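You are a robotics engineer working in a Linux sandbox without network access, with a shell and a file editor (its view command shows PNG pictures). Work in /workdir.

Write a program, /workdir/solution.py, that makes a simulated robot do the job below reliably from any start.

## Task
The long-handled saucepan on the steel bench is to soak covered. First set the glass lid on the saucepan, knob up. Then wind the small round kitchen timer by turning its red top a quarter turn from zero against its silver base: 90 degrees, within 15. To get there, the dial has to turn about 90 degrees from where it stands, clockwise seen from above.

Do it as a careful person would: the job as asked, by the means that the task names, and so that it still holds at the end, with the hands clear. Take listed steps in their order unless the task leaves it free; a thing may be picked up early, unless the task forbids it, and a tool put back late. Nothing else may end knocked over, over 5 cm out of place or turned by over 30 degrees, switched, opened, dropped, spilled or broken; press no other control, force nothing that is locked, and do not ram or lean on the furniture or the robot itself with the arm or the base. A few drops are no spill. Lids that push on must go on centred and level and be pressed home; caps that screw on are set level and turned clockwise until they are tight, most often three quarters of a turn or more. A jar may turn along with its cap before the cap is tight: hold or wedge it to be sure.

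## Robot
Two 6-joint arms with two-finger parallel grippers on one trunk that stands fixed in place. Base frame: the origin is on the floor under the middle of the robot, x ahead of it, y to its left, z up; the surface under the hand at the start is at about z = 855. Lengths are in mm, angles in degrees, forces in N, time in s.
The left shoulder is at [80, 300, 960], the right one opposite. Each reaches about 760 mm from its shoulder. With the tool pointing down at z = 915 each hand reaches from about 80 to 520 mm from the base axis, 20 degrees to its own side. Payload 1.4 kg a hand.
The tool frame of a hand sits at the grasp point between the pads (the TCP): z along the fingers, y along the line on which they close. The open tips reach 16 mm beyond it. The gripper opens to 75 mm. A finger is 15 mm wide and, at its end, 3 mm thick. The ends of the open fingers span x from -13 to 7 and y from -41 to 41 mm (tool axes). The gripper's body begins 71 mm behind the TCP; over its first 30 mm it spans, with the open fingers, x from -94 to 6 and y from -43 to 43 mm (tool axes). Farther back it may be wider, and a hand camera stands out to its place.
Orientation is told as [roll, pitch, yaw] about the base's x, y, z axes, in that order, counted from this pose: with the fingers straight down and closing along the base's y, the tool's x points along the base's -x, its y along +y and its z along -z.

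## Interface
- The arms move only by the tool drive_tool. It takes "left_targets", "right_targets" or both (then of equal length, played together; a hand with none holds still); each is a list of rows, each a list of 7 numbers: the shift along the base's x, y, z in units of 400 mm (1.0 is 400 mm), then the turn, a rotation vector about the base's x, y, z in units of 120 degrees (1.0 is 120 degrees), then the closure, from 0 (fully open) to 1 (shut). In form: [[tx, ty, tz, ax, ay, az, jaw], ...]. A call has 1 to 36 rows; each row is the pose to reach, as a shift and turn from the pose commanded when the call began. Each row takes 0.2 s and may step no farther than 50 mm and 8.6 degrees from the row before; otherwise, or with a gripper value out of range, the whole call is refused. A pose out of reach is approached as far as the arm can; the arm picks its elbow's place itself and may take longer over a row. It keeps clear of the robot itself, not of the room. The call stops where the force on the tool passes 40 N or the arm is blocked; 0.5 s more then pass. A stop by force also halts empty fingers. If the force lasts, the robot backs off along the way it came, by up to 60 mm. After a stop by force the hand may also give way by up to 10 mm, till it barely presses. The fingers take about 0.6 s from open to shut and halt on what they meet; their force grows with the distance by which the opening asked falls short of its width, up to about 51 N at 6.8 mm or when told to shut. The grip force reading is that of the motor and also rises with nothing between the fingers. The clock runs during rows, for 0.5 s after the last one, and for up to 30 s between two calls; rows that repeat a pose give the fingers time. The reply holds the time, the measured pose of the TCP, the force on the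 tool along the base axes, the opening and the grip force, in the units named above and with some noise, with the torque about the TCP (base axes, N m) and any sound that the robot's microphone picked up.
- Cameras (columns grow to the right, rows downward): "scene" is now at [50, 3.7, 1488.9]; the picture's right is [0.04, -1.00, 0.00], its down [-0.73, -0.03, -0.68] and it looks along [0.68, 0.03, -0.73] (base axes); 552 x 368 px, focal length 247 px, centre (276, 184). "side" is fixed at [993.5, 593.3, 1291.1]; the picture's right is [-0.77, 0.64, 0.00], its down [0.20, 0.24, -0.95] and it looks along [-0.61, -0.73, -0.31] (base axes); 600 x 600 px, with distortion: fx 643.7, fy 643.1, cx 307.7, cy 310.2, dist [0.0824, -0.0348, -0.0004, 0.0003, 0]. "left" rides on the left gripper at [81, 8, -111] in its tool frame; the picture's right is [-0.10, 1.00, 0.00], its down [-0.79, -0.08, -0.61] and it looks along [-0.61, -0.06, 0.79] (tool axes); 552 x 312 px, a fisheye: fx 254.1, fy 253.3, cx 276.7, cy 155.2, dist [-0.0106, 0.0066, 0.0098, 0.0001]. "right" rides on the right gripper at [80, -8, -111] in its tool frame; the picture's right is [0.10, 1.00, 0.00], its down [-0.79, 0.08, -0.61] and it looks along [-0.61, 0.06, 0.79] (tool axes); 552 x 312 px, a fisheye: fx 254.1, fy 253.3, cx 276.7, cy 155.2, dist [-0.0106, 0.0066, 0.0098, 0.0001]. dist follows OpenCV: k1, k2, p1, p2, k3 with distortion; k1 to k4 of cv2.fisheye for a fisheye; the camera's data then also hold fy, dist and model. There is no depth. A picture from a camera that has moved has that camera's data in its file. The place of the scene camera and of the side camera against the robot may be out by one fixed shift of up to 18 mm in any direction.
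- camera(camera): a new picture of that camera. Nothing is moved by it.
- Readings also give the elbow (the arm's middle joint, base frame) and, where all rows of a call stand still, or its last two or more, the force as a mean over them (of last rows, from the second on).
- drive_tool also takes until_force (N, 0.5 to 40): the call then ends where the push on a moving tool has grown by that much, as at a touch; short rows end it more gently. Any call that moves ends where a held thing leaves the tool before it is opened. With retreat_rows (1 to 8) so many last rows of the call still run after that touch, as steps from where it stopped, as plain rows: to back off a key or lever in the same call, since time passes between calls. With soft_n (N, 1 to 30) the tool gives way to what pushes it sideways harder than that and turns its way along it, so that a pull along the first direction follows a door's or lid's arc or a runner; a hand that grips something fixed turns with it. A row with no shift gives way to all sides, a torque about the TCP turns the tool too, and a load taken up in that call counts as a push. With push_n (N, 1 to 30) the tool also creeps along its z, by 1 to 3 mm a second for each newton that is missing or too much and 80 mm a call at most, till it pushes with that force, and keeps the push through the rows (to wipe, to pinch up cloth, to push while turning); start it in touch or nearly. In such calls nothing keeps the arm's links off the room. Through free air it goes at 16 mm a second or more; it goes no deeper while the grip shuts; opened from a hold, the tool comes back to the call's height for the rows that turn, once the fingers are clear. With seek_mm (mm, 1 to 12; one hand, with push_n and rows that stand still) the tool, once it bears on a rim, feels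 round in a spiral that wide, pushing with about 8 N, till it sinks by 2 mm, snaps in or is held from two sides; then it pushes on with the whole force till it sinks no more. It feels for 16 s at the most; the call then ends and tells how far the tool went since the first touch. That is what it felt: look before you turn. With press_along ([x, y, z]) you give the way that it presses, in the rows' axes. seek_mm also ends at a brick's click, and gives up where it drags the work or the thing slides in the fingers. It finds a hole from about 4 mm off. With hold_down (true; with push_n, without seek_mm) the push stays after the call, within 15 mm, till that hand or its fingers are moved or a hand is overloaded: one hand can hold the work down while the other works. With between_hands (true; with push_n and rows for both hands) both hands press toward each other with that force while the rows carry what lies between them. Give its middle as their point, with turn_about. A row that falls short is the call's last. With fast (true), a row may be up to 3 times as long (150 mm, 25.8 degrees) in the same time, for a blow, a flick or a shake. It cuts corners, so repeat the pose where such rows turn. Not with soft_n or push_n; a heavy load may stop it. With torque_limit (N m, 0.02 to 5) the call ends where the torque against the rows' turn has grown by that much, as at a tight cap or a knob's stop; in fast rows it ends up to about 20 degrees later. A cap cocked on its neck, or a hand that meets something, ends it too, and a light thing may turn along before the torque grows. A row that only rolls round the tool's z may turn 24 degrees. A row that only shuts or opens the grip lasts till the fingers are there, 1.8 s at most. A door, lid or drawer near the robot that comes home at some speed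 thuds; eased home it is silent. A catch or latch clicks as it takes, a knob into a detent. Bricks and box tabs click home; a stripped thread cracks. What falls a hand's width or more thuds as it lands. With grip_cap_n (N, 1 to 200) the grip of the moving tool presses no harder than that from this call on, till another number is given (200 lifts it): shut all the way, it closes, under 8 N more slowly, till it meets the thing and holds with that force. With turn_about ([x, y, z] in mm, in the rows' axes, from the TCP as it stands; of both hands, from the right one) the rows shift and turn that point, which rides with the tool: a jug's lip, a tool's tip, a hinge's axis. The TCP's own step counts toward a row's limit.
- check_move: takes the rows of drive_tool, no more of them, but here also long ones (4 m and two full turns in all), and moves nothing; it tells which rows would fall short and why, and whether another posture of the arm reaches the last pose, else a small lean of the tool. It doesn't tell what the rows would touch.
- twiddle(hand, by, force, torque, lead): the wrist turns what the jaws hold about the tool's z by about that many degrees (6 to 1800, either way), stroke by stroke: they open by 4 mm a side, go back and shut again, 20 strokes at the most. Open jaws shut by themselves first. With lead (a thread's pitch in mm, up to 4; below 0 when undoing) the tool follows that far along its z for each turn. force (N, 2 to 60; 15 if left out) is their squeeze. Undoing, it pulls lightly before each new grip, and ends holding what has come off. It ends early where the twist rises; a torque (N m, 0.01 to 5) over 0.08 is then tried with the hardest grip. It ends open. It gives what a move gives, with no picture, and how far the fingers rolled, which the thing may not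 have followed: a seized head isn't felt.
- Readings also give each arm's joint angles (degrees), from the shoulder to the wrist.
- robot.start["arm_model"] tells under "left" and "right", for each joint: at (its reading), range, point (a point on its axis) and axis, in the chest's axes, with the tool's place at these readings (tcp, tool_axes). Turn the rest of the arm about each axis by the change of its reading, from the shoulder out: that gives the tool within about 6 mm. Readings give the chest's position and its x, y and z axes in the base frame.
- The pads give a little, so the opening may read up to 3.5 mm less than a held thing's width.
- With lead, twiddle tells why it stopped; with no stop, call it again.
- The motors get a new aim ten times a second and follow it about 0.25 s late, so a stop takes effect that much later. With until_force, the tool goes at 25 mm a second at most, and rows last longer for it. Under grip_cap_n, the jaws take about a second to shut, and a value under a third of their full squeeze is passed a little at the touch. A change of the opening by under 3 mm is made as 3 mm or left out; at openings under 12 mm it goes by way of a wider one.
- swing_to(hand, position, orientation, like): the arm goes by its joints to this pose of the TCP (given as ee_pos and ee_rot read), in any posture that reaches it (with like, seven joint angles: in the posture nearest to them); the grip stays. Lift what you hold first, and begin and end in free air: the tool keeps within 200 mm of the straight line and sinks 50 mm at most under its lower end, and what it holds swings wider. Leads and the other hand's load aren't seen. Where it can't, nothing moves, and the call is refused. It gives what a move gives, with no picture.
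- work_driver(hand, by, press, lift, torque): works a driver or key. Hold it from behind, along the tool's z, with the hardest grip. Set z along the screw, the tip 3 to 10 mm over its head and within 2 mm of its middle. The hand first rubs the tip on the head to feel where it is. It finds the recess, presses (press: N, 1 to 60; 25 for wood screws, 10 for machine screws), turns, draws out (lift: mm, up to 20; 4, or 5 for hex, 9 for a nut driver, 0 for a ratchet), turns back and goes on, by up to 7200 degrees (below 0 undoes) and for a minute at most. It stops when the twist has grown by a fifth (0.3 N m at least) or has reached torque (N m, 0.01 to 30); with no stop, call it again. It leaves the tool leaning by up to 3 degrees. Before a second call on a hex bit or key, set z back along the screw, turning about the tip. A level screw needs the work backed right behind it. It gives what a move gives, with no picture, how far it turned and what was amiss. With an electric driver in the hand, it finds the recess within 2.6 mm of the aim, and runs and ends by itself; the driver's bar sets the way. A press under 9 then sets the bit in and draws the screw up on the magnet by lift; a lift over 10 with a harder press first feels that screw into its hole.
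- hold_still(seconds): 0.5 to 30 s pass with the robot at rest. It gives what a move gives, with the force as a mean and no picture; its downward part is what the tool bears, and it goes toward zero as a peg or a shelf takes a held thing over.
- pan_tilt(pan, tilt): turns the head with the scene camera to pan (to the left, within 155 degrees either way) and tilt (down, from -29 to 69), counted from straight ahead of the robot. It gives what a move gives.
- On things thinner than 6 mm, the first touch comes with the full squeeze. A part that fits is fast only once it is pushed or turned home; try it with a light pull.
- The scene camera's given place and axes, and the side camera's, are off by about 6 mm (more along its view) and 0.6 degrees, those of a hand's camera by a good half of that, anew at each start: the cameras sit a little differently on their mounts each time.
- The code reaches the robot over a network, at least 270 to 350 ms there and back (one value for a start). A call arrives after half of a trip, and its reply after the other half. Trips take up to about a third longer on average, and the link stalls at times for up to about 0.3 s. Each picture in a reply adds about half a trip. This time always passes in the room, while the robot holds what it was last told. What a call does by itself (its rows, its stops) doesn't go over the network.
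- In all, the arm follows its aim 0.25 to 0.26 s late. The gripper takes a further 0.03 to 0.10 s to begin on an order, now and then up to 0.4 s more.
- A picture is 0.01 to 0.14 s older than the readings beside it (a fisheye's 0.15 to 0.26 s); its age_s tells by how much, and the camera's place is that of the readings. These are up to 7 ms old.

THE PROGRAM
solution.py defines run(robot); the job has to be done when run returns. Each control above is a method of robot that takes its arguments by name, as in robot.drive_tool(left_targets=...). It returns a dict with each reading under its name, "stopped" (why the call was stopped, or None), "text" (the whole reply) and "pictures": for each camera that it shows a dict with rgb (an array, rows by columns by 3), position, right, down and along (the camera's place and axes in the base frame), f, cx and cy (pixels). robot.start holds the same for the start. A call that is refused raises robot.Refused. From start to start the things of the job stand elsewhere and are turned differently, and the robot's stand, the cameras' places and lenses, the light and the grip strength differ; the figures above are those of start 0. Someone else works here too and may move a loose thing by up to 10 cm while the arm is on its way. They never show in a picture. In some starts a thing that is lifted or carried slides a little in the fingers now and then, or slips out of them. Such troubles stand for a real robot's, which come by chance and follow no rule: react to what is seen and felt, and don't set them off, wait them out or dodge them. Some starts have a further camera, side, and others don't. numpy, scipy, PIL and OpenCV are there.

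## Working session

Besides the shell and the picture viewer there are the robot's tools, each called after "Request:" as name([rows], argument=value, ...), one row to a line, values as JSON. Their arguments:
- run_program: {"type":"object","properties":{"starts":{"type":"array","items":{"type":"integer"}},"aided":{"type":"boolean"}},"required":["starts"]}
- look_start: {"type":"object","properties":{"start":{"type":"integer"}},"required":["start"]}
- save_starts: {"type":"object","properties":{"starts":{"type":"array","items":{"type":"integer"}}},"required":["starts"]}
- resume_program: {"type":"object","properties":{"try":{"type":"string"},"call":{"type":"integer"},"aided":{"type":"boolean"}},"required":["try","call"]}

Start 0 reads:
t: 0.0
left_ee_pos: [397.9, 298.9, 885.1]
left_ee_rot: [-0.3, -0.1, -0.3]
left_wrist_force: [0.3, -0.2, 0.2]
left_wrist_torque: [0.0, 0.01, -0.01]
left_width: 75.1
left_finger_force: 0.0
left_joint angles: [0.1, 26.8, 0.0, 93.1, 60.0, 89.7, -0.3]
left_elbow: [198.9, 300.0, 1196.0]
right_ee_pos: [397.1, -300.4, 885.0]
right_ee_rot: [0.5, 0.0, 0.1]
right_wrist_force: [0.0, 0.2, 0.0]
right_wrist_torque: [0.03, -0.02, 0.0]
right_width: 75.1
right_finger_force: 0.1
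right_joint angles: [-0.3, 26.7, 0.0, 93.3, 60.0, 89.5, -0.3]
right_elbow: [199.1, -301.1, 1196.0]
chest position: [-0.0, 0.1, 960.0]
chest axes: [[1.0, 0.0, 0.0], [0.0, 1.0, 0.0], [0.0, 0.0, 1.0]]
head pan, tilt: [2.2, 46.9]
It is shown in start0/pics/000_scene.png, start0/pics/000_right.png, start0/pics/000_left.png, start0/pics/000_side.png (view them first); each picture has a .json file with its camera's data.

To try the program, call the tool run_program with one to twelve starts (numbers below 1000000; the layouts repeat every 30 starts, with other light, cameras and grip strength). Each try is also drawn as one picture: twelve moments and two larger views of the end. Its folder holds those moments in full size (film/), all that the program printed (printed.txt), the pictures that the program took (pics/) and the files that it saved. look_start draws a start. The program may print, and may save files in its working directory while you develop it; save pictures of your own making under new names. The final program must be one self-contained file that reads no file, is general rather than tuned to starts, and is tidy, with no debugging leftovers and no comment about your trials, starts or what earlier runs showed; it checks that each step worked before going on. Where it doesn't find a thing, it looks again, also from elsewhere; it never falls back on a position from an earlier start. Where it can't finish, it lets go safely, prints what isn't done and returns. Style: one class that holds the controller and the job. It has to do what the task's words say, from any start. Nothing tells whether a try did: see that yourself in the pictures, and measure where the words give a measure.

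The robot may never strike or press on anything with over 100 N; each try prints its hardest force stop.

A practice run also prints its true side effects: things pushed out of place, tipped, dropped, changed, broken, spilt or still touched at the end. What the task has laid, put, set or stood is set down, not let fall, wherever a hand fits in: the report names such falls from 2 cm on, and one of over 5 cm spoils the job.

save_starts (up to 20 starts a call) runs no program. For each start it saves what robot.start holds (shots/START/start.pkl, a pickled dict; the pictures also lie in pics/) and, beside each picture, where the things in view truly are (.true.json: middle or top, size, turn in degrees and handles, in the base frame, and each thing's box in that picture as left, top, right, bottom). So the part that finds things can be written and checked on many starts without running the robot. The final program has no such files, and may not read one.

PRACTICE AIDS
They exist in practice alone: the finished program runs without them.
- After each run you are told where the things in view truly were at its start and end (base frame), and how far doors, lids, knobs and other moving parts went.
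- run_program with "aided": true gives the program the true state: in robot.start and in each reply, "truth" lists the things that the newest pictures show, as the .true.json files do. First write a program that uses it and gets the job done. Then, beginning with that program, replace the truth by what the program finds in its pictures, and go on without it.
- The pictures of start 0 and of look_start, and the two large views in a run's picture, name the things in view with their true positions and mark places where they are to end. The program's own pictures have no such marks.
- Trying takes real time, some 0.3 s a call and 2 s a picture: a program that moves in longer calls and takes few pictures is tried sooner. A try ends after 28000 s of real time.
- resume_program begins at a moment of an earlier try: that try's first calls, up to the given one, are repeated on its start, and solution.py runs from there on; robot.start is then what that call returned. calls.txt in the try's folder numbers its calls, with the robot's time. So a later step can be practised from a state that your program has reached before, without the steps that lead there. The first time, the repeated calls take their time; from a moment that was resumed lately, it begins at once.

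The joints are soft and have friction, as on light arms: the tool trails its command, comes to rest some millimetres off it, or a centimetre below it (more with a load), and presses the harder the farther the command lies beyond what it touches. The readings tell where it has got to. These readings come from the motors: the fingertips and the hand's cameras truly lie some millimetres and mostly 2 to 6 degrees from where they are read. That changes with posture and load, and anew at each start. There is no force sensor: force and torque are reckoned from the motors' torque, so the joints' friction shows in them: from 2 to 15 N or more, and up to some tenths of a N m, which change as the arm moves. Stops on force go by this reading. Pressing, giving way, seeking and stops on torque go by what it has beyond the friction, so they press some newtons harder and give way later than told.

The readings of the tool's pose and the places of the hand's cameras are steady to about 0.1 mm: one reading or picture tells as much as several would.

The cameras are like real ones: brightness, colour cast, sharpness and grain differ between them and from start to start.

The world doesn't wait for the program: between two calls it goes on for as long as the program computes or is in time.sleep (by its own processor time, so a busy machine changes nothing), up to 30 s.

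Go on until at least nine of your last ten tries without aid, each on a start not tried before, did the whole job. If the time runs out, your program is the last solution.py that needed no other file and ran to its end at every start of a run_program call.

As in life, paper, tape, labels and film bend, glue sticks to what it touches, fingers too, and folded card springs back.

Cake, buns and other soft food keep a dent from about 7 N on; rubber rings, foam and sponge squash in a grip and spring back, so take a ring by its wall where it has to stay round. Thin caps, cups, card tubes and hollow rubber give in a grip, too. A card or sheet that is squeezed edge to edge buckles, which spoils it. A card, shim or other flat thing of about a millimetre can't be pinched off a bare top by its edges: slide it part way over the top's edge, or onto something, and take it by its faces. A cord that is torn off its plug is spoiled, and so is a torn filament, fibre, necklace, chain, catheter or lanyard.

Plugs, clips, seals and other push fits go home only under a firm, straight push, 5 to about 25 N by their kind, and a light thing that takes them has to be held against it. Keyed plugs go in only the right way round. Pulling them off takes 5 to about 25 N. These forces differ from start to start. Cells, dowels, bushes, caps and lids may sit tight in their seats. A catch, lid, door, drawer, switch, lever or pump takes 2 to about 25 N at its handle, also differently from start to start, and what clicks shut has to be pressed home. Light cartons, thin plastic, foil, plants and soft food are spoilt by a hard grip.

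```bash
cd /workdir; ls -laR . | head -60; cat start0/pics/*.json; nproc; free -g; python3 -c "import numpy, scipy, cv2, PIL; print(numpy.__version__, scipy.__version__, cv2.__version__, PIL.__version__)"; python3 --version; pip list 2>/dev/null
```

```text
.:
total 16
drwxr-xr-x  4 agent agent 4096 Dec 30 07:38 .
drwxr-xr-x 22 root  root  4096 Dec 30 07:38 ..
drwxr-xr-x  2 agent agent 4096 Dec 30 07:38 pics
drwxr-xr-x  3 agent agent 4096 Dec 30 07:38 start0

./pics:
total 8
drwxr-xr-x 2 agent agent 4096 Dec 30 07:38 .
drwxr-xr-x 4 agent agent 4096 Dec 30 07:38 ..

./start0:
total 12
drwxr-xr-x 3 agent agent 4096 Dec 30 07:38 .
drwxr-xr-x 4 agent agent 4096 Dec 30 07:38 ..
drwxr-xr-x 2 agent agent 4096 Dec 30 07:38 pics

./start0/pics:
total 1240
drwxr-xr-x 2 agent agent   4096 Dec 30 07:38 .
drwxr-xr-x 3 agent agent   4096 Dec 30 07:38 ..
-rw-r--r-- 1 agent agent    273 Jan  1  1970 000_left.json
-rw-r--r-- 1 agent agent 210920 Jan  1  1970 000_left.png
-rw-r--r-- 1 agent agent    269 Jan  1  1970 000_right.json
-rw-r--r-- 1 agent agent 260617 Jan  1  1970 000_right.png
-rw-r--r-- 1 agent agent    191 Jan  1  1970 000_scene.json
-rw-r--r-- 1 agent agent 291718 Jan  1  1970 000_scene.png
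-rw-r--r-- 1 agent agent    274 Jan  1  1970 000_side.json
-rw-r--r-- 1 agent agent 471766 Jan  1  1970 000_side.png
{"position": [317.6, 307.5, 996.5], "right": [0.1038, 0.9946, -0.0047], "down": [0.7854, -0.0791, 0.6139], "along": [0.6102, -0.0675, -0.7894], "f": 254.1, "cx": 276.7, "cy": 155.2, "fy": 253.3, "dist": [-0.0106, 0.0066, 0.0098, 0.0001], "model": "fisheye", "age_s": 0.199}{"position": [316.9, -308.3, 995.0], "right": [-0.099, 0.995, 0.0086], "down": [0.7864, 0.0729, 0.6135], "along": [0.6099, 0.0674, -0.7896], "f": 254.1, "cx": 276.7, "cy": 155.2, "fy": 253.3, "dist": [-0.0106, 0.0066, 0.0098, 0.0001], "model": "fisheye", "age_s": 0.25}{"position": [50.0, 3.7, 1488.9], "right": [0.0381, -0.9993, 0.0], "down": [-0.7298, -0.0278, -0.683], "along": [0.6826, 0.026, -0.7304], "f": 247.3, "cx": 276.0, "cy": 184.0, "age_s": 0.035}{"position": [993.5, 593.3, 1291.1], "right": [-0.7661, 0.6427, 0.0], "down": [0.2003, 0.2387, -0.9502], "along": [-0.6107, -0.728, -0.3116], "f": 643.7, "cx": 307.7, "cy": 310.2, "fy": 643.1, "dist": [0.0824, -0.0348, -0.0004, 0.0003, 0], "model": "radial", "age_s": 0.053}2
               total        used        free      shared  buff/cache   available
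Mem:               3           0           3           0           0           3
Swap:              0           0           0
2.3.5 1.16.1 4.12.0 12.3.0
Python 3.13.15
```

View /workdir/start0/pics/000_scene.png

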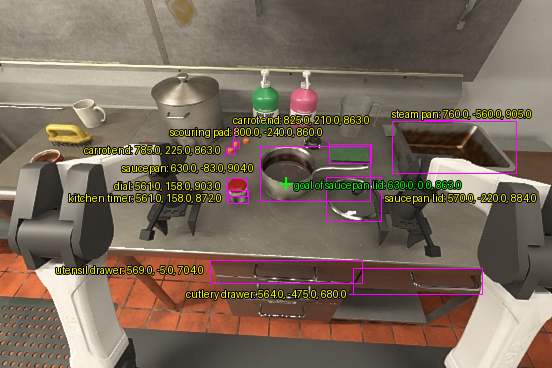

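View /workdir/start0/pics/000_right.png

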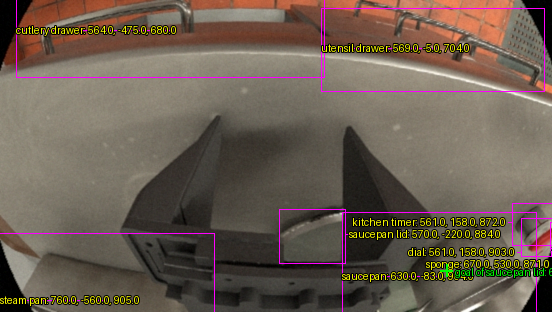

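View /workdir/start0/pics/000_left.png

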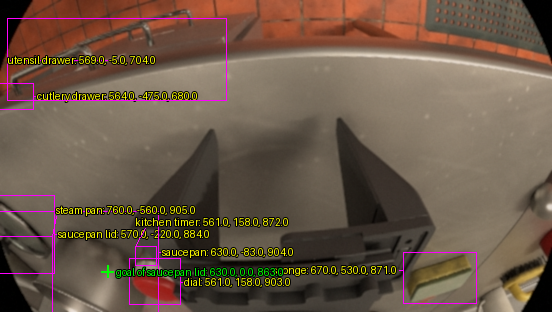

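View /workdir/start0/pics/000_side.png

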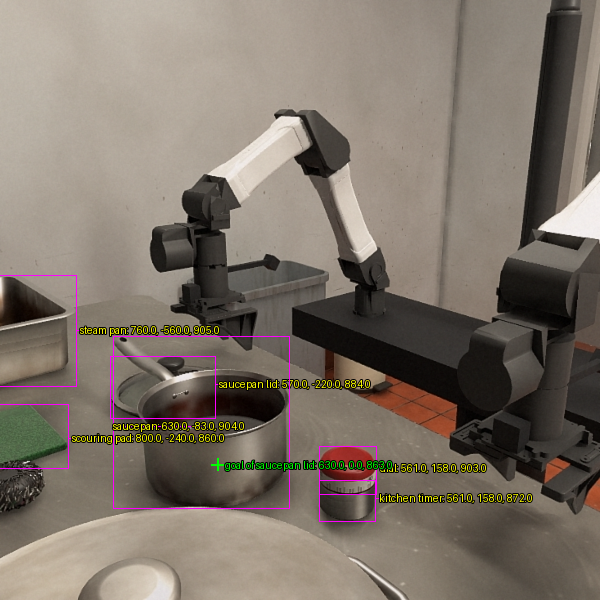

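Request:
save_starts(starts=[0,1,2,3,4,5,6,7,8,9,10,11,12,13,14,15,16,17,18,19])

```text
shots/0: start.pkl, pics/000_scene.true.json, pics/000_right.true.json, pics/000_left.true.json, pics/000_side.true.json
shots/1: start.pkl, pics/000_scene.true.json, pics/000_right.true.json, pics/000_left.true.json, pics/000_side.true.json
shots/2: start.pkl, pics/000_scene.true.json, pics/000_right.true.json, pics/000_left.true.json, pics/000_side.true.json
shots/3: start.pkl, pics/000_scene.true.json, pics/000_right.true.json, pics/000_left.true.json, pics/000_side.true.json
shots/4: start.pkl, pics/000_scene.true.json, pics/000_right.true.json, pics/000_left.true.json, pics/000_side.true.json
shots/5: start.pkl, pics/000_scene.true.json, pics/000_right.true.json, pics/000_left.true.json, pics/000_side.true.json
shots/6: start.pkl, pics/000_scene.true.json, pics/000_right.true.json, pics/000_left.true.json, pics/000_side.true.json
shots/7: start.pkl, pics/000_scene.true.json, pics/000_right.true.json, pics/000_left.true.json, pics/000_side.true.json
shots/8: start.pkl, pics/000_scene.true.json, pics/000_right.true.json, pics/000_left.true.json, pics/000_side.true.json
shots/9: start.pkl, pics/000_scene.true.json, pics/000_right.true.json, pics/000_left.true.json, pics/000_side.true.json
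shots/10: start.pkl, pics/000_scene.true.json, pics/000_right.true.json, pics/000_left.true.json, pics/000_side.true.json
shots/11: start.pkl, pics/000_scene.true.json, pics/000_right.true.json, pics/000_left.true.json, pics/000_side.true.json
shots/12: start.pkl, pics/000_scene.true.json, pics/000_right.true.json, pics/000_left.true.json, pics/000_side.true.json
shots/13: start.pkl, pics/000_scene.true.json, pics/000_right.true.json, pics/000_left.true.json, pics/000_side.true.json
shots/14: start.pkl, pics/000_scene.true.json, pics/000_right.true.json, pics/000_left.true.json, pics/000_side.true.json
shots/15: start.pkl, pics/000_scene.true.json, pics/000_right.true.json, pics/000_left.true.json, pics/000_side.true.json
shots/16: start.pkl, pics/000_scene.true.json, pics/000_right.true.json, pics/000_left.true.json, pics/000_side.true.json
shots/17: start.pkl, pics/000_scene.true.json, pics/000_right.true.json, pics/000_left.true.json, pics/000_side.true.json
shots/18: start.pkl, pics/000_scene.true.json, pics/000_right.true.json, pics/000_left.true.json, pics/000_side.true.json
shots/19: start.pkl, pics/000_scene.true.json, pics/000_right.true.json, pics/000_left.true.json, pics/000_side.true.json
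```

```bash
cd /workdir; ls shots shots/0 shots/0/pics; cat shots/0/pics/000_scene.true.json; echo; python3 -c "
import pickle
s=pickle.load(open('shots/0/start.pkl','rb'))
for k,v in s.items():
    if k=='pictures':
        for c,p in v.items(): print(c,{a:(b if a!='rgb' else b.shape) for a,b in p.items()})
    else: print(k,repr(v))
"
```

```text
shots:
0
1
10
11
12
13
14
15
16
17
18
19
2
3
4
5
6
7
8
9

shots/0:
pics
start.pkl

shots/0/pics:
000_left.json
000_left.png
000_left.true.json
000_right.json
000_right.png
000_right.true.json
000_scene.json
000_scene.png
000_scene.true.json
000_side.json
000_side.png
000_side.true.json
{"time_s": 0.0, "things": [{"name": "saucepan lid", "centre": [570.0, -220.0, 884.0], "size": [180.0, 180.0, 58.0], "yaw": -90.0, "tilt": 0, "foot_top_z": [855.0, 913.0], "handles": [[570.0, -220.0, 907.0]], "box": [326, 177, 381, 221]}, {"name": "saucepan", "centre": [630.0, -83.0, 904.0], "size": [344.0, 178.0, 97.0], "yaw": -90.0, "tilt": 0, "foot_top_z": [855.0, 952.0], "handles": [[630.0, -193.0, 940.0]], "box": [260, 146, 370, 201]}, {"name": "dial", "centre": [561.0, 158.0, 903.0], "moves": "turns", "axis": [0.0, 0.0, -1.0], "pivot": [561.0, 158.0, 894.0], "now": 0.0, "shut_open": [0.0, 355.0], "box": [227, 178, 247, 196]}, {"name": "kitchen timer", "centre": [561.0, 158.0, 872.0], "size": [62.0, 62.0, 34.0], "yaw": -51.0, "tilt": 0, "foot_top_z": [855.0, 889.0], "box": [228, 190, 248, 203]}, {"name": "cutlery drawer", "centre": [564.0, -475.0, 680.0], "handles": [[330.0, -475.0, 760.0]], "moves": "slides", "axis": [-1.0, 0.0, 0.0], "now": 0.0, "shut_open": [0.0, 400.0], "box": [353, 268, 482, 294]}, {"name": "sponge", "centre": [670.0, 530.0, 871.0], "corners": [[707.0, 491.0, 858.0], [692.0, 579.0, 858.0], [633.0, 569.0, 858.0], [648.0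, 481.0, 872.0]], "top_z": 887.0}, {"name": "utensil drawer", "centre": [569.0, -5.0, 704.0], "handles": [[330.0, -5.0, 760.0]], "moves": "slides", "axis": [-1.0, 0.0, 0.0], "now": 0.0, "shut_open": [0.0, 400.0], "box": [210, 260, 362, 283]}, {"name": "carrot end", "centre": [785.0, 225.0, 863.0], "size": [31.0, 31.0, 17.0], "yaw": -10.0, "tilt": 0, "foot_top_z": [855.0, 872.0], "box": [227, 147, 234, 154]}, {"name": "scouring pad", "centre": [800.0, -240.0, 860.0], "size": [150.0, 100.0, 9.0], "yaw": -90.0, "tilt": 0, "foot_top_z": [855.0, 864.0], "box": [329, 144, 371, 163]}, {"name": "carrot end", "centre": [825.0, 210.0, 863.0], "size": [27.0, 27.0, 17.0], "yaw": -90.0, "tilt": 0, "foot_top_z": [855.0, 872.0], "box": [233, 141, 239, 148]}, {"name": "steam pan", "centre": [760.0, -560.0, 905.0], "size": [325.0, 265.0, 100.0], "yaw": -90.0, "tilt": 0, "foot_top_z": [855.0, 955.0], "box": [392, 121, 516, 173]}]}
stopped None
text 't: 0.0\nleft_ee_pos: [397.9, 298.9, 885.1]\nleft_ee_rot: [-0.3, -0.1, -0.3]\nleft_wrist_force: [0.3, -0.2, 0.2]\nleft_wrist_torque: [0.0, 0.01, -0.01]\nleft_width: 75.1\nleft_finger_force: 0.0\nleft_joint angles: [0.1, 26.8, 0.0, 93.1, 60.0, 89.7, -0.3]\nleft_elbow: [198.9, 300.0, 1196.0]\nright_ee_pos: [397.1, -300.4, 885.0]\nright_ee_rot: [0.5, 0.0, 0.1]\nright_wrist_force: [0.0, 0.2, 0.0]\nright_wrist_torque: [0.03, -0.02, 0.0]\nright_width: 75.1\nright_finger_force: 0.1\nright_joint angles: [-0.3, 26.7, 0.0, 93.3, 60.0, 89.5, -0.3]\nright_elbow: [199.1, -301.1, 1196.0]\nchest position: [-0.0, 0.1, 960.0]\nchest axes: [[1.0, 0.0, 0.0], [0.0, 1.0, 0.0], [0.0, 0.0, 1.0]]\nhead pan, tilt: [2.2, 46.9]'
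t 0.0
left_ee_pos [397.9, 298.9, 885.1]
left_ee_rot [-0.3, -0.1, -0.3]
left_wrist_force [0.3, -0.2, 0.2]
left_wrist_torque [0.0, 0.01, -0.01]
left_width 75.1
left_finger_force 0.0
left_joint angles [0.1, 26.8, 0.0, 93.1, 60.0, 89.7, -0.3]
left_elbow [198.9, 300.0, 1196.0]
right_ee_pos [397.1, -300.4, 885.0]
right_ee_rot [0.5, 0.0, 0.1]
right_wrist_force [0.0, 0.2, 0.0]
right_wrist_torque [0.03, -0.02, 0.0]
right_width 75.1
right_finger_force 0.1
right_joint angles [-0.3, 26.7, 0.0, 93.3, 60.0, 89.5, -0.3]
right_elbow [199.1, -301.1, 1196.0]
chest position [-0.0, 0.1, 960.0]
chest axes [[1.0, 0.0, 0.0], [0.0, 1.0, 0.0], [0.0, 0.0, 1.0]]
head pan, tilt [2.2, 46.9]
scene {'position': array([  50. ,    3.7, 1488.9]), 'right': array([ 0.0381, -0.9993,  0.    ]), 'down': array([-0.7298, -0.0278, -0.683 ]), 'along': array([ 0.6826,  0.026 , -0.7304]), 'f': 247.3, 'cx': 276.0, 'cy': 184.0, 'age_s': 0.035, 'rgb': (368, 552, 3)}
right {'position': array([ 316.9, -308.3,  995. ]), 'right': array([-0.099 ,  0.995 ,  0.0086]), 'down': array([0.7864, 0.0729, 0.6135]), 'along': array([ 0.6099,  0.0674, -0.7896]), 'f': 254.1, 'cx': 276.7, 'cy': 155.2, 'fy': 253.3, 'dist': array([-0.0106,  0.0066,  0.0098,  0.0001]), 'model': 'fisheye', 'age_s': 0.25, 'rgb': (312, 552, 3)}
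left {'position': array([317.6, 307.5, 996.5]), 'right': array([ 0.1038,  0.9946, -0.0047]), 'down': array([ 0.7854, -0.0791,  0.6139]), 'along': array([ 0.6102, -0.0675, -0.7894]), 'f': 254.1, 'cx': 276.7, 'cy': 155.2, 'fy': 253.3, 'dist': array([-0.0106,  0.0066,  0.0098,  0.0001]), 'model': 'fisheye', 'age_s': 0.199, 'rgb': (312, 552, 3)}
side {'position': array([ 993.5,  593.3, 1291.1]), 'right': array([-0.7661,  0.6427,  0.    ]), 'down': array([ 0.2003,  0.2387, -0.9502]), 'along': array([-0.6107, -0.728 , -0.3116]), 'f': 643.7, 'cx': 307.7, 'cy': 310.2, 'fy': 643.1, 'dist': array([ 0.0824, -0.0348, -0.0004,  0.0003,  0.    ]), 'model': 'radial', 'age_s': 0.053, 'rgb': (600, 600, 3)}
arm_model {'left': {'at': [0.08, 26.78, 0.0, 93.09, 60.0, 89.69, -0.27], 'range': [[-148.0, 173.0], [-88.0, 118.0], [0.0, 0.0], [2.0, 175.0], [-88.0, 88.0], [2.0, 178.0], [-118.0, 118.0]], 'point': [[60.0, 300.0, -40.9], [80.0, 299.9, 0.0], [80.0, 299.9, 0.0], [198.9, 299.8, 235.7], [441.3, 299.5, 165.7], [481.0, 299.4, 91.8], [441.5, 299.3, 56.4]], 'axis': [[0.0, 0.0, -1.0], [0.0013, 1.0, 0.0], [0.0, 0.0, 0.0], [0.0013, 1.0, 0.0], [0.0013, 1.0, 0.0], [1.0, -0.0013, 0.0024], [-0.0024, 0.0054, 1.0]], 'slides': [False, False, False, False, False, False, False], 'tcp': [397.9, 298.9, -74.7], 'tool_axes': [[-1.0, 0.006, -0.0024], [0.006, 1.0, -0.0054], [0.0024, -0.0054, -1.0]]}, 'right': {'at': [-0.26, 26.75, 0.0, 93.26, 59.96, 89.52, -0.35], 'range': [[-148.0, 173.0], [-88.0, 118.0], [0.0, 0.0], [2.0, 175.0], [-88.0, 88.0], [2.0, 178.0], [-118.0, 118.0]], 'point': [[60.0, -300.0, -40.9], [80.0, -300.1, 0.0], [80.0, -300.1, 0.0], [198.8, -300.6, 235.8], [441.0, -301.7, 165.2], [480.5, -301.9, 91.2], [441.1, -301.4, 55.9]], 'axis': [[0.0, 0.0, 1.0], [0.0045, 1.0, 0.0], [0.0, 0.0, 0.0], [0.0045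, 1.0, 0.0], [0.0045, 1.0, 0.0], [-1.0, 0.0045, -0.0007], [0.0007, 0.0083, -1.0]], 'slides': [False, False, False, False, False, False, False], 'tcp': [397.1, -300.4, -75.1], 'tool_axes': [[-1.0, -0.0016, -0.0007], [-0.0016, 1.0, 0.0083], [0.0007, 0.0083, -1.0]]}}
```

Request:
save_starts(starts=[20,21,22,23,24,25,26,27,28,29])

```text
shots/20: start.pkl, pics/000_scene.true.json, pics/000_right.true.json, pics/000_left.true.json, pics/000_side.true.json
shots/21: start.pkl, pics/000_scene.true.json, pics/000_right.true.json, pics/000_left.true.json, pics/000_side.true.json
shots/22: start.pkl, pics/000_scene.true.json, pics/000_right.true.json, pics/000_left.true.json, pics/000_side.true.json
shots/23: start.pkl, pics/000_scene.true.json, pics/000_right.true.json, pics/000_left.true.json, pics/000_side.true.json
shots/24: start.pkl, pics/000_scene.true.json, pics/000_right.true.json, pics/000_left.true.json, pics/000_side.true.json
shots/25: start.pkl, pics/000_scene.true.json, pics/000_right.true.json, pics/000_left.true.json, pics/000_side.true.json
shots/26: start.pkl, pics/000_scene.true.json, pics/000_right.true.json, pics/000_left.true.json, pics/000_side.true.json
shots/27: start.pkl, pics/000_scene.true.json, pics/000_right.true.json, pics/000_left.true.json, pics/000_side.true.json
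shots/28: start.pkl, pics/000_scene.true.json, pics/000_right.true.json, pics/000_left.true.json, pics/000_side.true.json
shots/29: start.pkl, pics/000_scene.true.json, pics/000_right.true.json, pics/000_left.true.json, pics/000_side.true.json
```

```bash
cd /workdir; cat > tab.py <<'E'
import pickle,json,glob,os,sys
for i in sorted(int(x) for x in os.listdir('shots')):
    s=pickle.load(open(f'shots/{i}/start.pkl','rb'))
    th={}
    for f in glob.glob(f'shots/{i}/pics/*.true.json'):
        for t in json.load(open(f))['things']:
            th.setdefault(t['name'],t)
    L,P,T,D=[th.get(k,{}) for k in('saucepan lid','saucepan','kitchen timer','dial')]
    print(i,list(s['pictures']),s['left_ee_pos'],s['right_ee_pos'],s['head pan, tilt'],s['chest position'], s['pictures']['scene']['position'], s['pictures']['scene']['f'])
    print('   lid',L.get('centre'),L.get('size'),L.get('foot_top_z'),L.get('handles'),'pan',P.get('centre'),P.get('size'),P.get('yaw'),P.get('handles'))
    print('   timer',T.get('centre'),T.get('size'),T.get('yaw'),D.get('centre'),D.get('now'), [k for k in th if k not in('saucepan lid','saucepan','kitchen timer','dial')])
E
python3 tab.py
```

```text
0 ['scene', 'right', 'left', 'side'] [397.9, 298.9, 885.1] [397.1, -300.4, 885.0] [2.2, 46.9] [-0.0, 0.1, 960.0] [  50.     3.7 1488.9] 247.3
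   lid [570.0, -220.0, 884.0] [180.0, 180.0, 58.0] [855.0, 913.0] [[570.0, -220.0, 907.0]] pan [630.0, -83.0, 904.0] [344.0, 178.0, 97.0] -90.0 [[630.0, -193.0, 940.0]]
   timer [561.0, 158.0, 872.0] [62.0, 62.0, 34.0] -51.0 [561.0, 158.0, 903.0] 0.0 ['cutlery drawer', 'sponge', 'utensil drawer', 'carrot end', 'scouring pad', 'steam pan']
1 ['scene', 'right', 'left', 'side'] [397.3, 301.4, 885.9] [397.4, -300.6, 884.7] [6.7, 47.9] [0.1, 0.1, 960.0] [  48.2   11.2 1487.3] 217.6
   lid [520.0, -170.0, 884.0] [180.0, 180.0, 58.0] [855.0, 913.0] [[520.0, -170.0, 907.0]] pan [580.0, -33.0, 904.0] [344.0, 178.0, 97.0] -90.0 [[580.0, -143.0, 940.0]]
   timer [359.0, 213.0, 872.0] [62.0, 62.0, 34.0] 37.0 [359.0, 213.0, 903.0] 0.0 ['cutlery drawer', 'utensil drawer', 'carrot end', 'sponge', 'scouring pad', 'steam pan']
2 ['scene', 'right', 'left', 'side'] [398.0, 298.5, 885.9] [397.9, -297.7, 884.4] [-15.4, 50.3] [-0.1, 0.0, 960.0] [  42.7  -24.4 1483.3] 256.8
   lid [570.0, -220.0, 884.0] [180.0, 180.0, 58.0] [855.0, 913.0] [[570.0, -220.0, 907.0]] pan [630.0, -83.0, 904.0] [344.0, 178.0, 97.0] -90.0 [[630.0, -193.0, 940.0]]
   timer [480.0, 186.0, 872.0] [62.0, 62.0, 34.0] 113.0 [480.0, 186.0, 903.0] 0.0 ['cutlery drawer', 'sponge', 'utensil drawer', 'carrot end', 'scouring pad', 'steam pan']
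3 ['scene', 'right', 'left', 'side'] [306.0, 301.4, 884.9] [399.5, -301.6, 884.7] [-4.1, 41.6] [0.1, 0.0, 960.0] [  55.5   -7.3 1498.1] 224.3
   lid [520.0, -170.0, 884.0] [180.0, 180.0, 58.0] [855.0, 913.0] [[520.0, -170.0, 907.0]] pan [580.0, -33.0, 904.0] [344.0, 178.0, 97.0] -90.0 [[580.0, -143.0, 940.0]]
   timer [456.0, 228.0, 872.0] [62.0, 62.0, 34.0] 163.0 [456.0, 228.0, 903.0] 0.0 ['cutlery drawer', 'scouring pad', 'steam pan', 'utensil drawer', 'sponge', 'carrot end']
4 ['scene', 'right', 'left', 'side'] [397.3, 302.6, 885.6] [396.7, -303.4, 884.5] [-6.4, 54.4] [-0.0, -0.0, 960.1] [  40.    -9.6 1477. ] 213.4
   lid [570.0, -170.0, 884.0] [180.0, 180.0, 58.0] [855.0, 913.0] [[570.0, -170.0, 907.0]] pan [630.0, -33.0, 904.0] [344.0, 178.0, 97.0] -90.0 [[630.0, -143.0, 940.0]]
   timer [429.0, 177.0, 872.0] [62.0, 62.0, 34.0] 37.0 [429.0, 177.0, 903.0] 0.0 ['cutlery drawer', 'utensil drawer', 'sponge', 'carrot end', 'steam pan', 'scouring pad']
5 ['scene', 'right', 'left', 'side'] [397.0, 299.1, 885.9] [396.8, -297.0, 884.6] [-10.0, 61.0] [0.1, -0.0, 960.0] [  29.8  -13.3 1467.5] 229.5
   lid [570.0, -170.0, 884.0] [180.0, 180.0, 58.0] [855.0, 913.0] [[570.0, -170.0, 907.0]] pan [630.0, -33.0, 904.0] [344.0, 178.0, 97.0] -90.0 [[630.0, -143.0, 940.0]]
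   timer [381.0, 161.0, 872.0] [62.0, 62.0, 34.0] -138.0 [381.0, 161.0, 903.0] 0.0 ['cutlery drawer', 'utensil drawer', 'carrot end', 'sponge', 'scouring pad', 'steam pan']
6 ['scene', 'right', 'left', 'side'] [397.6, 299.7, 885.4] [399.1, -299.8, 884.3] [-12.4, 38.6] [-0.1, 0.0, 960.1] [  56.1  -22.5 1503.5] 262.2
   lid [570.0, -220.0, 884.0] [180.0, 180.0, 58.0] [855.0, 913.0] [[570.0, -220.0, 907.0]] pan [630.0, -83.0, 904.0] [344.0, 178.0, 97.0] -90.0 [[630.0, -193.0, 940.0]]
   timer [576.0, 145.0, 872.0] [62.0, 62.0, 34.0] 59.0 [576.0, 145.0, 903.0] 0.0 ['cutlery drawer', 'sponge', 'utensil drawer', 'carrot end', 'scouring pad', 'steam pan']
7 ['scene', 'right', 'left', 'side'] [397.1, 300.9, 885.2] [396.6, -299.3, 884.4] [-0.8, 44.1] [0.2, -0.2, 960.0] [ 5.3100e+01 -1.3000e+00  1.4937e+03] 283.9
   lid [570.0, -220.0, 884.0] [180.0, 180.0, 58.0] [855.0, 913.0] [[570.0, -220.0, 907.0]] pan [630.0, -83.0, 904.0] [344.0, 178.0, 97.0] -90.0 [[630.0, -193.0, 940.0]]
   timer [472.0, 144.0, 872.0] [62.0, 62.0, 34.0] 2.0 [472.0, 144.0, 903.0] 0.0 ['cutlery drawer', 'sponge', 'utensil drawer', 'carrot end', 'scouring pad', 'steam pan']
8 ['scene', 'right', 'left', 'side'] [399.1, 301.1, 885.0] [397.2, -299.6, 884.3] [7.3, 54.9] [-0.0, 0.1, 960.1] [  39.1   10.9 1476.1] 264.4
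   lid [520.0, -170.0, 884.0] [180.0, 180.0, 58.0] [855.0, 913.0] [[520.0, -170.0, 907.0]] pan [580.0, -33.0, 904.0] [344.0, 178.0, 97.0] -90.0 [[580.0, -143.0, 940.0]]
   timer [381.0, 37.0, 872.0] [62.0, 62.0, 34.0] -171.0 [381.0, 37.0, 903.0] 0.0 ['cutlery drawer', 'utensil drawer', 'carrot end', 'sponge', 'scouring pad', 'steam pan']
9 ['scene', 'right', 'left', 'side'] [397.2, 300.7, 886.1] [397.6, -297.5, 884.4] [-7.4, 43.8] [-0.0, 0.0, 960.0] [  52.7  -12.8 1494.3] 213.2
   lid [570.0, -120.0, 884.0] [180.0, 180.0, 58.0] [855.0, 913.0] [[570.0, -120.0, 907.0]] pan [630.0, 17.0, 904.0] [344.0, 178.0, 97.0] -90.0 [[630.0, -93.0, 940.0]]
   timer [451.0, 68.0, 872.0] [62.0, 62.0, 34.0] 43.0 [451.0, 68.0, 903.0] 0.0 ['cutlery drawer', 'utensil drawer', 'carrot end', 'steam pan', 'sponge', 'scouring pad']
10 ['scene', 'right', 'left', 'side'] [399.0, 300.7, 887.1] [397.6, -297.5, 884.7] [-4.4, 41.4] [-0.1, -0.1, 960.0] [  55.7   -7.8 1498.6] 209.4
   lid [570.0, -120.0, 884.0] [180.0, 180.0, 58.0] [855.0, 913.0] [[570.0, -120.0, 907.0]] pan [630.0, 17.0, 904.0] [344.0, 178.0, 97.0] -90.0 [[630.0, -93.0, 940.0]]
   timer [416.0, 213.0, 872.0] [62.0, 62.0, 34.0] -106.0 [416.0, 213.0, 903.0] 0.0 ['cutlery drawer', 'utensil drawer', 'carrot end', 'steam pan', 'sponge', 'scouring pad']
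11 ['scene', 'right', 'left', 'side'] [399.6, 299.7, 885.5] [398.0, -300.5, 884.2] [-8.0, 53.6] [0.1, -0.0, 959.9] [  40.9  -12.3 1478.2] 214.8
   lid [620.0, -120.0, 884.0] [180.0, 180.0, 58.0] [855.0, 913.0] [[620.0, -120.0, 907.0]] pan [680.0, 17.0, 904.0] [344.0, 178.0, 97.0] -90.0 [[680.0, -93.0, 940.0]]
   timer [542.0, 325.0, 872.0] [62.0, 62.0, 34.0] -32.0 [542.0, 325.0, 903.0] 0.0 ['cutlery drawer', 'utensil drawer', 'carrot end', 'steam pan']
12 ['scene', 'right', 'left', 'side'] [394.3, 299.7, 887.7] [398.1, -301.8, 884.5] [-21.4, 48.6] [0.1, -0.1, 960.0] [  41.6  -34.4 1486.1] 221.3
   lid [620.0, -220.0, 884.0] [180.0, 180.0, 58.0] [855.0, 913.0] [[620.0, -220.0, 907.0]] pan [680.0, -83.0, 904.0] [344.0, 178.0, 97.0] -90.0 [[680.0, -193.0, 940.0]]
   timer [431.0, 105.0, 872.0] [62.0, 62.0, 34.0] 174.0 [431.0, 105.0, 903.0] 0.0 ['cutlery drawer', 'sponge', 'utensil drawer', 'carrot end']
13 ['scene', 'right', 'left', 'side'] [398.0, 299.5, 884.6] [394.4, -299.2, 884.3] [-1.7, 46.2] [-0.1, 0.1, 960.1] [  50.9   -2.9 1490.2] 251.6
   lid [570.0, -220.0, 884.0] [180.0, 180.0, 58.0] [855.0, 913.0] [[570.0, -220.0, 907.0]] pan [630.0, -83.0, 904.0] [344.0, 178.0, 97.0] -90.0 [[630.0, -193.0, 940.0]]
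   timer [393.0, 147.0, 872.0] [62.0, 62.0, 34.0] 24.0 [393.0, 147.0, 903.0] 0.0 ['cutlery drawer', 'sponge', 'utensil drawer', 'carrot end', 'scouring pad', 'steam pan']
14 ['scene', 'right', 'left', 'side'] [393.5, 303.1, 888.7] [393.4, -300.5, 884.4] [-15.2, 47.3] [0.0, -0.2, 959.9] [  46.3  -25.  1488.4] 255.4
   lid [620.0, -170.0, 884.0] [180.0, 180.0, 58.0] [855.0, 913.0] [[620.0, -170.0, 907.0]] pan [680.0, -33.0, 904.0] [344.0, 178.0, 97.0] -90.0 [[680.0, -143.0, 940.0]]
   timer [491.0, 87.0, 872.0] [62.0, 62.0, 34.0] -52.0 [491.0, 87.0, 903.0] 0.0 ['cutlery drawer', 'utensil drawer', 'sponge', 'carrot end']
15 ['scene', 'right', 'left', 'side'] [393.2, 303.0, 889.0] [396.9, -299.3, 884.4] [-12.2, 57.8] [0.0, -0.1, 960.0] [  33.9  -17.3 1472. ] 235.4
   lid [570.0, -170.0, 884.0] [180.0, 180.0, 58.0] [855.0, 913.0] [[570.0, -170.0, 907.0]] pan [630.0, -33.0, 904.0] [344.0, 178.0, 97.0] -90.0 [[630.0, -143.0, 940.0]]
   timer [483.0, -11.0, 872.0] [62.0, 62.0, 34.0] -178.0 [483.0, -11.0, 903.0] 0.0 ['cutlery drawer', 'utensil drawer', 'sponge', 'carrot end', 'scouring pad', 'steam pan']
16 ['scene', 'right', 'left', 'side'] [397.1, 298.6, 885.6] [397.4, -302.9, 884.3] [2.0, 44.7] [-0.0, -0.1, 959.9] [  52.4    3.4 1492.6] 261.4
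   lid [520.0, -170.0, 884.0] [180.0, 180.0, 58.0] [855.0, 913.0] [[520.0, -170.0, 907.0]] pan [580.0, -33.0, 904.0] [344.0, 178.0, 97.0] -90.0 [[580.0, -143.0, 940.0]]
   timer [427.0, 165.0, 872.0] [62.0, 62.0, 34.0] 134.0 [427.0, 165.0, 903.0] 0.0 ['cutlery drawer', 'utensil drawer', 'carrot end', 'sponge', 'scouring pad', 'steam pan']
17 ['scene', 'right', 'left', 'side'] [397.5, 298.4, 885.5] [396.9, -303.1, 884.6] [-15.8, 49.1] [0.0, -0.0, 959.9] [  43.9  -25.4 1485.4] 205.6
   lid [620.0, -220.0, 884.0] [180.0, 180.0, 58.0] [855.0, 913.0] [[620.0, -220.0, 907.0]] pan [680.0, -83.0, 904.0] [344.0, 178.0, 97.0] -90.0 [[680.0, -193.0, 940.0]]
   timer [566.0, 218.0, 872.0] [62.0, 62.0, 34.0] -154.0 [566.0, 218.0, 903.0] 0.0 ['cutlery drawer', 'sponge', 'utensil drawer', 'carrot end']
18 ['scene', 'right', 'left', 'side'] [397.6, 297.1, 885.7] [396.6, -297.3, 884.3] [-5.0, 54.5] [0.1, 0.2, 960.0] [  40.2   -7.5 1476.8] 241.5
   lid [570.0, -170.0, 884.0] [180.0, 180.0, 58.0] [855.0, 913.0] [[570.0, -170.0, 907.0]] pan [630.0, -33.0, 904.0] [344.0, 178.0, 97.0] -90.0 [[630.0, -143.0, 940.0]]
   timer [525.0, 274.0, 872.0] [62.0, 62.0, 34.0] 44.0 [525.0, 274.0, 903.0] 0.0 ['cutlery drawer', 'utensil drawer', 'carrot end', 'sponge', 'scouring pad', 'steam pan']
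19 ['scene', 'right', 'left', 'side'] [396.4, 302.4, 885.6] [395.6, -299.6, 884.4] [-11.4, 59.5] [-0.1, 0.1, 960.0] [  31.7  -15.6 1469.5] 210.7
   lid [520.0, -170.0, 884.0] [180.0, 180.0, 58.0] [855.0, 913.0] [[520.0, -170.0, 907.0]] pan [580.0, -33.0, 904.0] [344.0, 178.0, 97.0] -90.0 [[580.0, -143.0, 940.0]]
   timer [440.0, 208.0, 872.0] [62.0, 62.0, 34.0] 125.0 [440.0, 208.0, 903.0] 0.0 ['cutlery drawer', 'utensil drawer', 'carrot end', 'sponge', 'scouring pad', 'steam pan']
20 ['scene', 'right', 'left', 'side'] [397.7, 298.5, 886.1] [398.2, -303.0, 884.9] [-16.1, 48.3] [0.2, -0.1, 959.8] [  44.8  -26.1 1486.7] 258.9
   lid [570.0, -170.0, 884.0] [180.0, 180.0, 58.0] [855.0, 913.0] [[570.0, -170.0, 907.0]] pan [630.0, -33.0, 904.0] [344.0, 178.0, 97.0] -90.0 [[630.0, -143.0, 940.0]]
   timer [483.0, 34.0, 872.0] [62.0, 62.0, 34.0] 134.0 [483.0, 34.0, 903.0] 0.0 ['cutlery drawer', 'utensil drawer', 'carrot end', 'sponge', 'steam pan', 'scouring pad']
21 ['scene', 'right', 'left', 'side'] [397.4, 302.4, 884.7] [396.6, -299.9, 884.6] [0.6, 43.4] [0.0, -0.1, 960.0] [5.390e+01 1.100e+00 1.495e+03] 210.6
   lid [620.0, -220.0, 884.0] [180.0, 180.0, 58.0] [855.0, 913.0] [[620.0, -220.0, 907.0]] pan [680.0, -83.0, 904.0] [344.0, 178.0, 97.0] -90.0 [[680.0, -193.0, 940.0]]
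   timer [504.0, 107.0, 872.0] [62.0, 62.0, 34.0] -13.0 [504.0, 107.0, 903.0] 0.0 ['cutlery drawer', 'sponge', 'utensil drawer']
22 ['scene', 'right', 'left', 'side'] [394.1, 300.4, 889.0] [396.9, -299.6, 884.6] [-21.2, 47.5] [-0.0, -0.2, 960.0] [  42.9  -34.5 1488.1] 258.4
   lid [570.0, -220.0, 884.0] [180.0, 180.0, 58.0] [855.0, 913.0] [[570.0, -220.0, 907.0]] pan [630.0, -83.0, 904.0] [344.0, 178.0, 97.0] -90.0 [[630.0, -193.0, 940.0]]
   timer [399.0, 64.0, 872.0] [62.0, 62.0, 34.0] -171.0 [399.0, 64.0, 903.0] 0.0 ['cutlery drawer', 'sponge', 'utensil drawer', 'carrot end', 'scouring pad', 'steam pan']
23 ['scene', 'right', 'left', 'side'] [396.3, 300.9, 884.6] [397.5, -300.5, 884.2] [-2.3, 56.8] [0.2, 0.0, 960.1] [  37.3   -3.4 1473.5] 284.4
   lid [570.0, -170.0, 884.0] [180.0, 180.0, 58.0] [855.0, 913.0] [[570.0, -170.0, 907.0]] pan [630.0, -33.0, 904.0] [344.0, 178.0, 97.0] -90.0 [[630.0, -143.0, 940.0]]
   timer [438.0, 211.0, 872.0] [62.0, 62.0, 34.0] -16.0 [438.0, 211.0, 903.0] 0.0 ['cutlery drawer', 'utensil drawer', 'carrot end', 'sponge', 'steam pan', 'scouring pad']
24 ['scene', 'right', 'left', 'side'] [398.5, 299.3, 885.5] [398.1, -299.9, 884.7] [8.7, 47.0] [0.0, 0.2, 960.0] [  48.9   14.6 1488.8] 212.9
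   lid [570.0, -220.0, 884.0] [180.0, 180.0, 58.0] [855.0, 913.0] [[570.0, -220.0, 907.0]] pan [630.0, -83.0, 904.0] [344.0, 178.0, 97.0] -90.0 [[630.0, -193.0, 940.0]]
   timer [416.0, 142.0, 872.0] [62.0, 62.0, 34.0] -6.0 [416.0, 142.0, 903.0] 0.0 ['cutlery drawer', 'sponge', 'utensil drawer', 'carrot end', 'scouring pad', 'steam pan']
25 ['scene', 'right', 'left', 'side'] [393.5, 299.0, 891.0] [397.7, -300.8, 884.8] [-2.3, 49.0] [-0.0, 0.0, 959.9] [  47.5   -3.7 1485.5] 242.6
   lid [520.0, -120.0, 884.0] [180.0, 180.0, 58.0] [855.0, 913.0] [[520.0, -120.0, 907.0]] pan [580.0, 17.0, 904.0] [344.0, 178.0, 97.0] -90.0 [[580.0, -93.0, 940.0]]
   timer [349.0, 139.0, 872.0] [62.0, 62.0, 34.0] -78.0 [349.0, 139.0, 903.0] 0.0 ['cutlery drawer', 'utensil drawer', 'carrot end', 'steam pan', 'scouring pad', 'sponge', 'towel drawer']
26 ['scene', 'right', 'left', 'side'] [398.0, 300.9, 886.1] [399.0, -303.2, 884.4] [-9.6, 49.2] [-0.1, 0.2, 960.0] [  46.1  -15.6 1485.2] 268.1
   lid [570.0, -120.0, 884.0] [180.0, 180.0, 58.0] [855.0, 913.0] [[570.0, -120.0, 907.0]] pan [630.0, 17.0, 904.0] [344.0, 178.0, 97.0] -90.0 [[630.0, -93.0, 940.0]]
   timer [577.0, 245.0, 872.0] [62.0, 62.0, 34.0] -53.0 [577.0, 245.0, 903.0] 0.0 ['cutlery drawer', 'utensil drawer', 'carrot end', 'steam pan', 'sponge', 'scouring pad']
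27 ['scene', 'right', 'left', 'side'] [399.9, 301.3, 886.2] [398.6, -300.9, 885.5] [-9.6, 59.5] [0.0, -0.1, 960.0] [  32.2  -13.3 1469.5] 285.0
   lid [570.0, -170.0, 884.0] [180.0, 180.0, 58.0] [855.0, 913.0] [[570.0, -170.0, 907.0]] pan [630.0, -33.0, 904.0] [344.0, 178.0, 97.0] -90.0 [[630.0, -143.0, 940.0]]
   timer [422.0, 188.0, 872.0] [62.0, 62.0, 34.0] -20.0 [422.0, 188.0, 903.0] 0.0 ['cutlery drawer', 'utensil drawer', 'carrot end', 'sponge', 'steam pan', 'scouring pad']
28 ['scene', 'right', 'left', 'side'] [397.1, 302.9, 884.8] [396.4, -303.2, 884.2] [-9.4, 43.6] [0.1, -0.1, 959.9] [  52.4  -16.3 1494.6] 214.3
   lid [520.0, -170.0, 884.0] [180.0, 180.0, 58.0] [855.0, 913.0] [[520.0, -170.0, 907.0]] pan [580.0, -33.0, 904.0] [344.0, 178.0, 97.0] -90.0 [[580.0, -143.0, 940.0]]
   timer [407.0, 208.0, 872.0] [62.0, 62.0, 34.0] -175.0 [407.0, 208.0, 903.0] 0.0 ['cutlery drawer', 'utensil drawer', 'carrot end', 'sponge', 'scouring pad', 'steam pan']
29 ['scene', 'right', 'left', 'side'] [397.6, 297.9, 886.1] [398.9, -300.4, 885.0] [-12.2, 56.5] [0.0, -0.1, 959.9] [  35.7  -17.6 1473.8] 209.5
   lid [520.0, -170.0, 884.0] [180.0, 180.0, 58.0] [855.0, 913.0] [[520.0, -170.0, 907.0]] pan [580.0, -33.0, 904.0] [344.0, 178.0, 97.0] -90.0 [[580.0, -143.0, 940.0]]
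   timer [350.0, 195.0, 872.0] [62.0, 62.0, 34.0] 79.0 [350.0, 195.0, 903.0] 0.0 ['cutlery drawer', 'utensil drawer', 'carrot end', 'sponge', 'scouring pad', 'steam pan']
```

```bash
cd /workdir; mkdir -p v; cat > mont.py <<'E'
import sys,cv2,numpy as np
def mont(ims,cols,out,scale=1):
    ims=[cv2.resize(i,None,fx=scale,fy=scale,interpolation=cv2.INTER_CUBIC) if scale!=1 else i for i in ims]
    h=max(i.shape[0] for i in ims);w=max(i.shape[1] for i in ims)
    rows=(len(ims)+cols-1)//cols
    M=np.zeros((rows*h,cols*w,3),np.uint8)
    for k,i in enumerate(ims):
        M[k//cols*h:k//cols*h+i.shape[0],k%cols*w:k%cols*w+i.shape[1]]=i
    cv2.imwrite(out,M)
if __name__=='__main__':
    mont([cv2.imread(f) for f in sys.argv[4:]],int(sys.argv[2]),sys.argv[1],float(sys.argv[3]))
E
python3 mont.py v/a.png 3 1 shots/{1,2,3,5,8,9,12,15,25}/pics/000_scene.png; python3 mont.py v/b.png 1 3 shots/0/pics/000_scene.png;  python3 mont.py v/c.png 3 1 shots/{0,1,2,3,8,15}/pics/000_side.png
```

```text
(no output)
```

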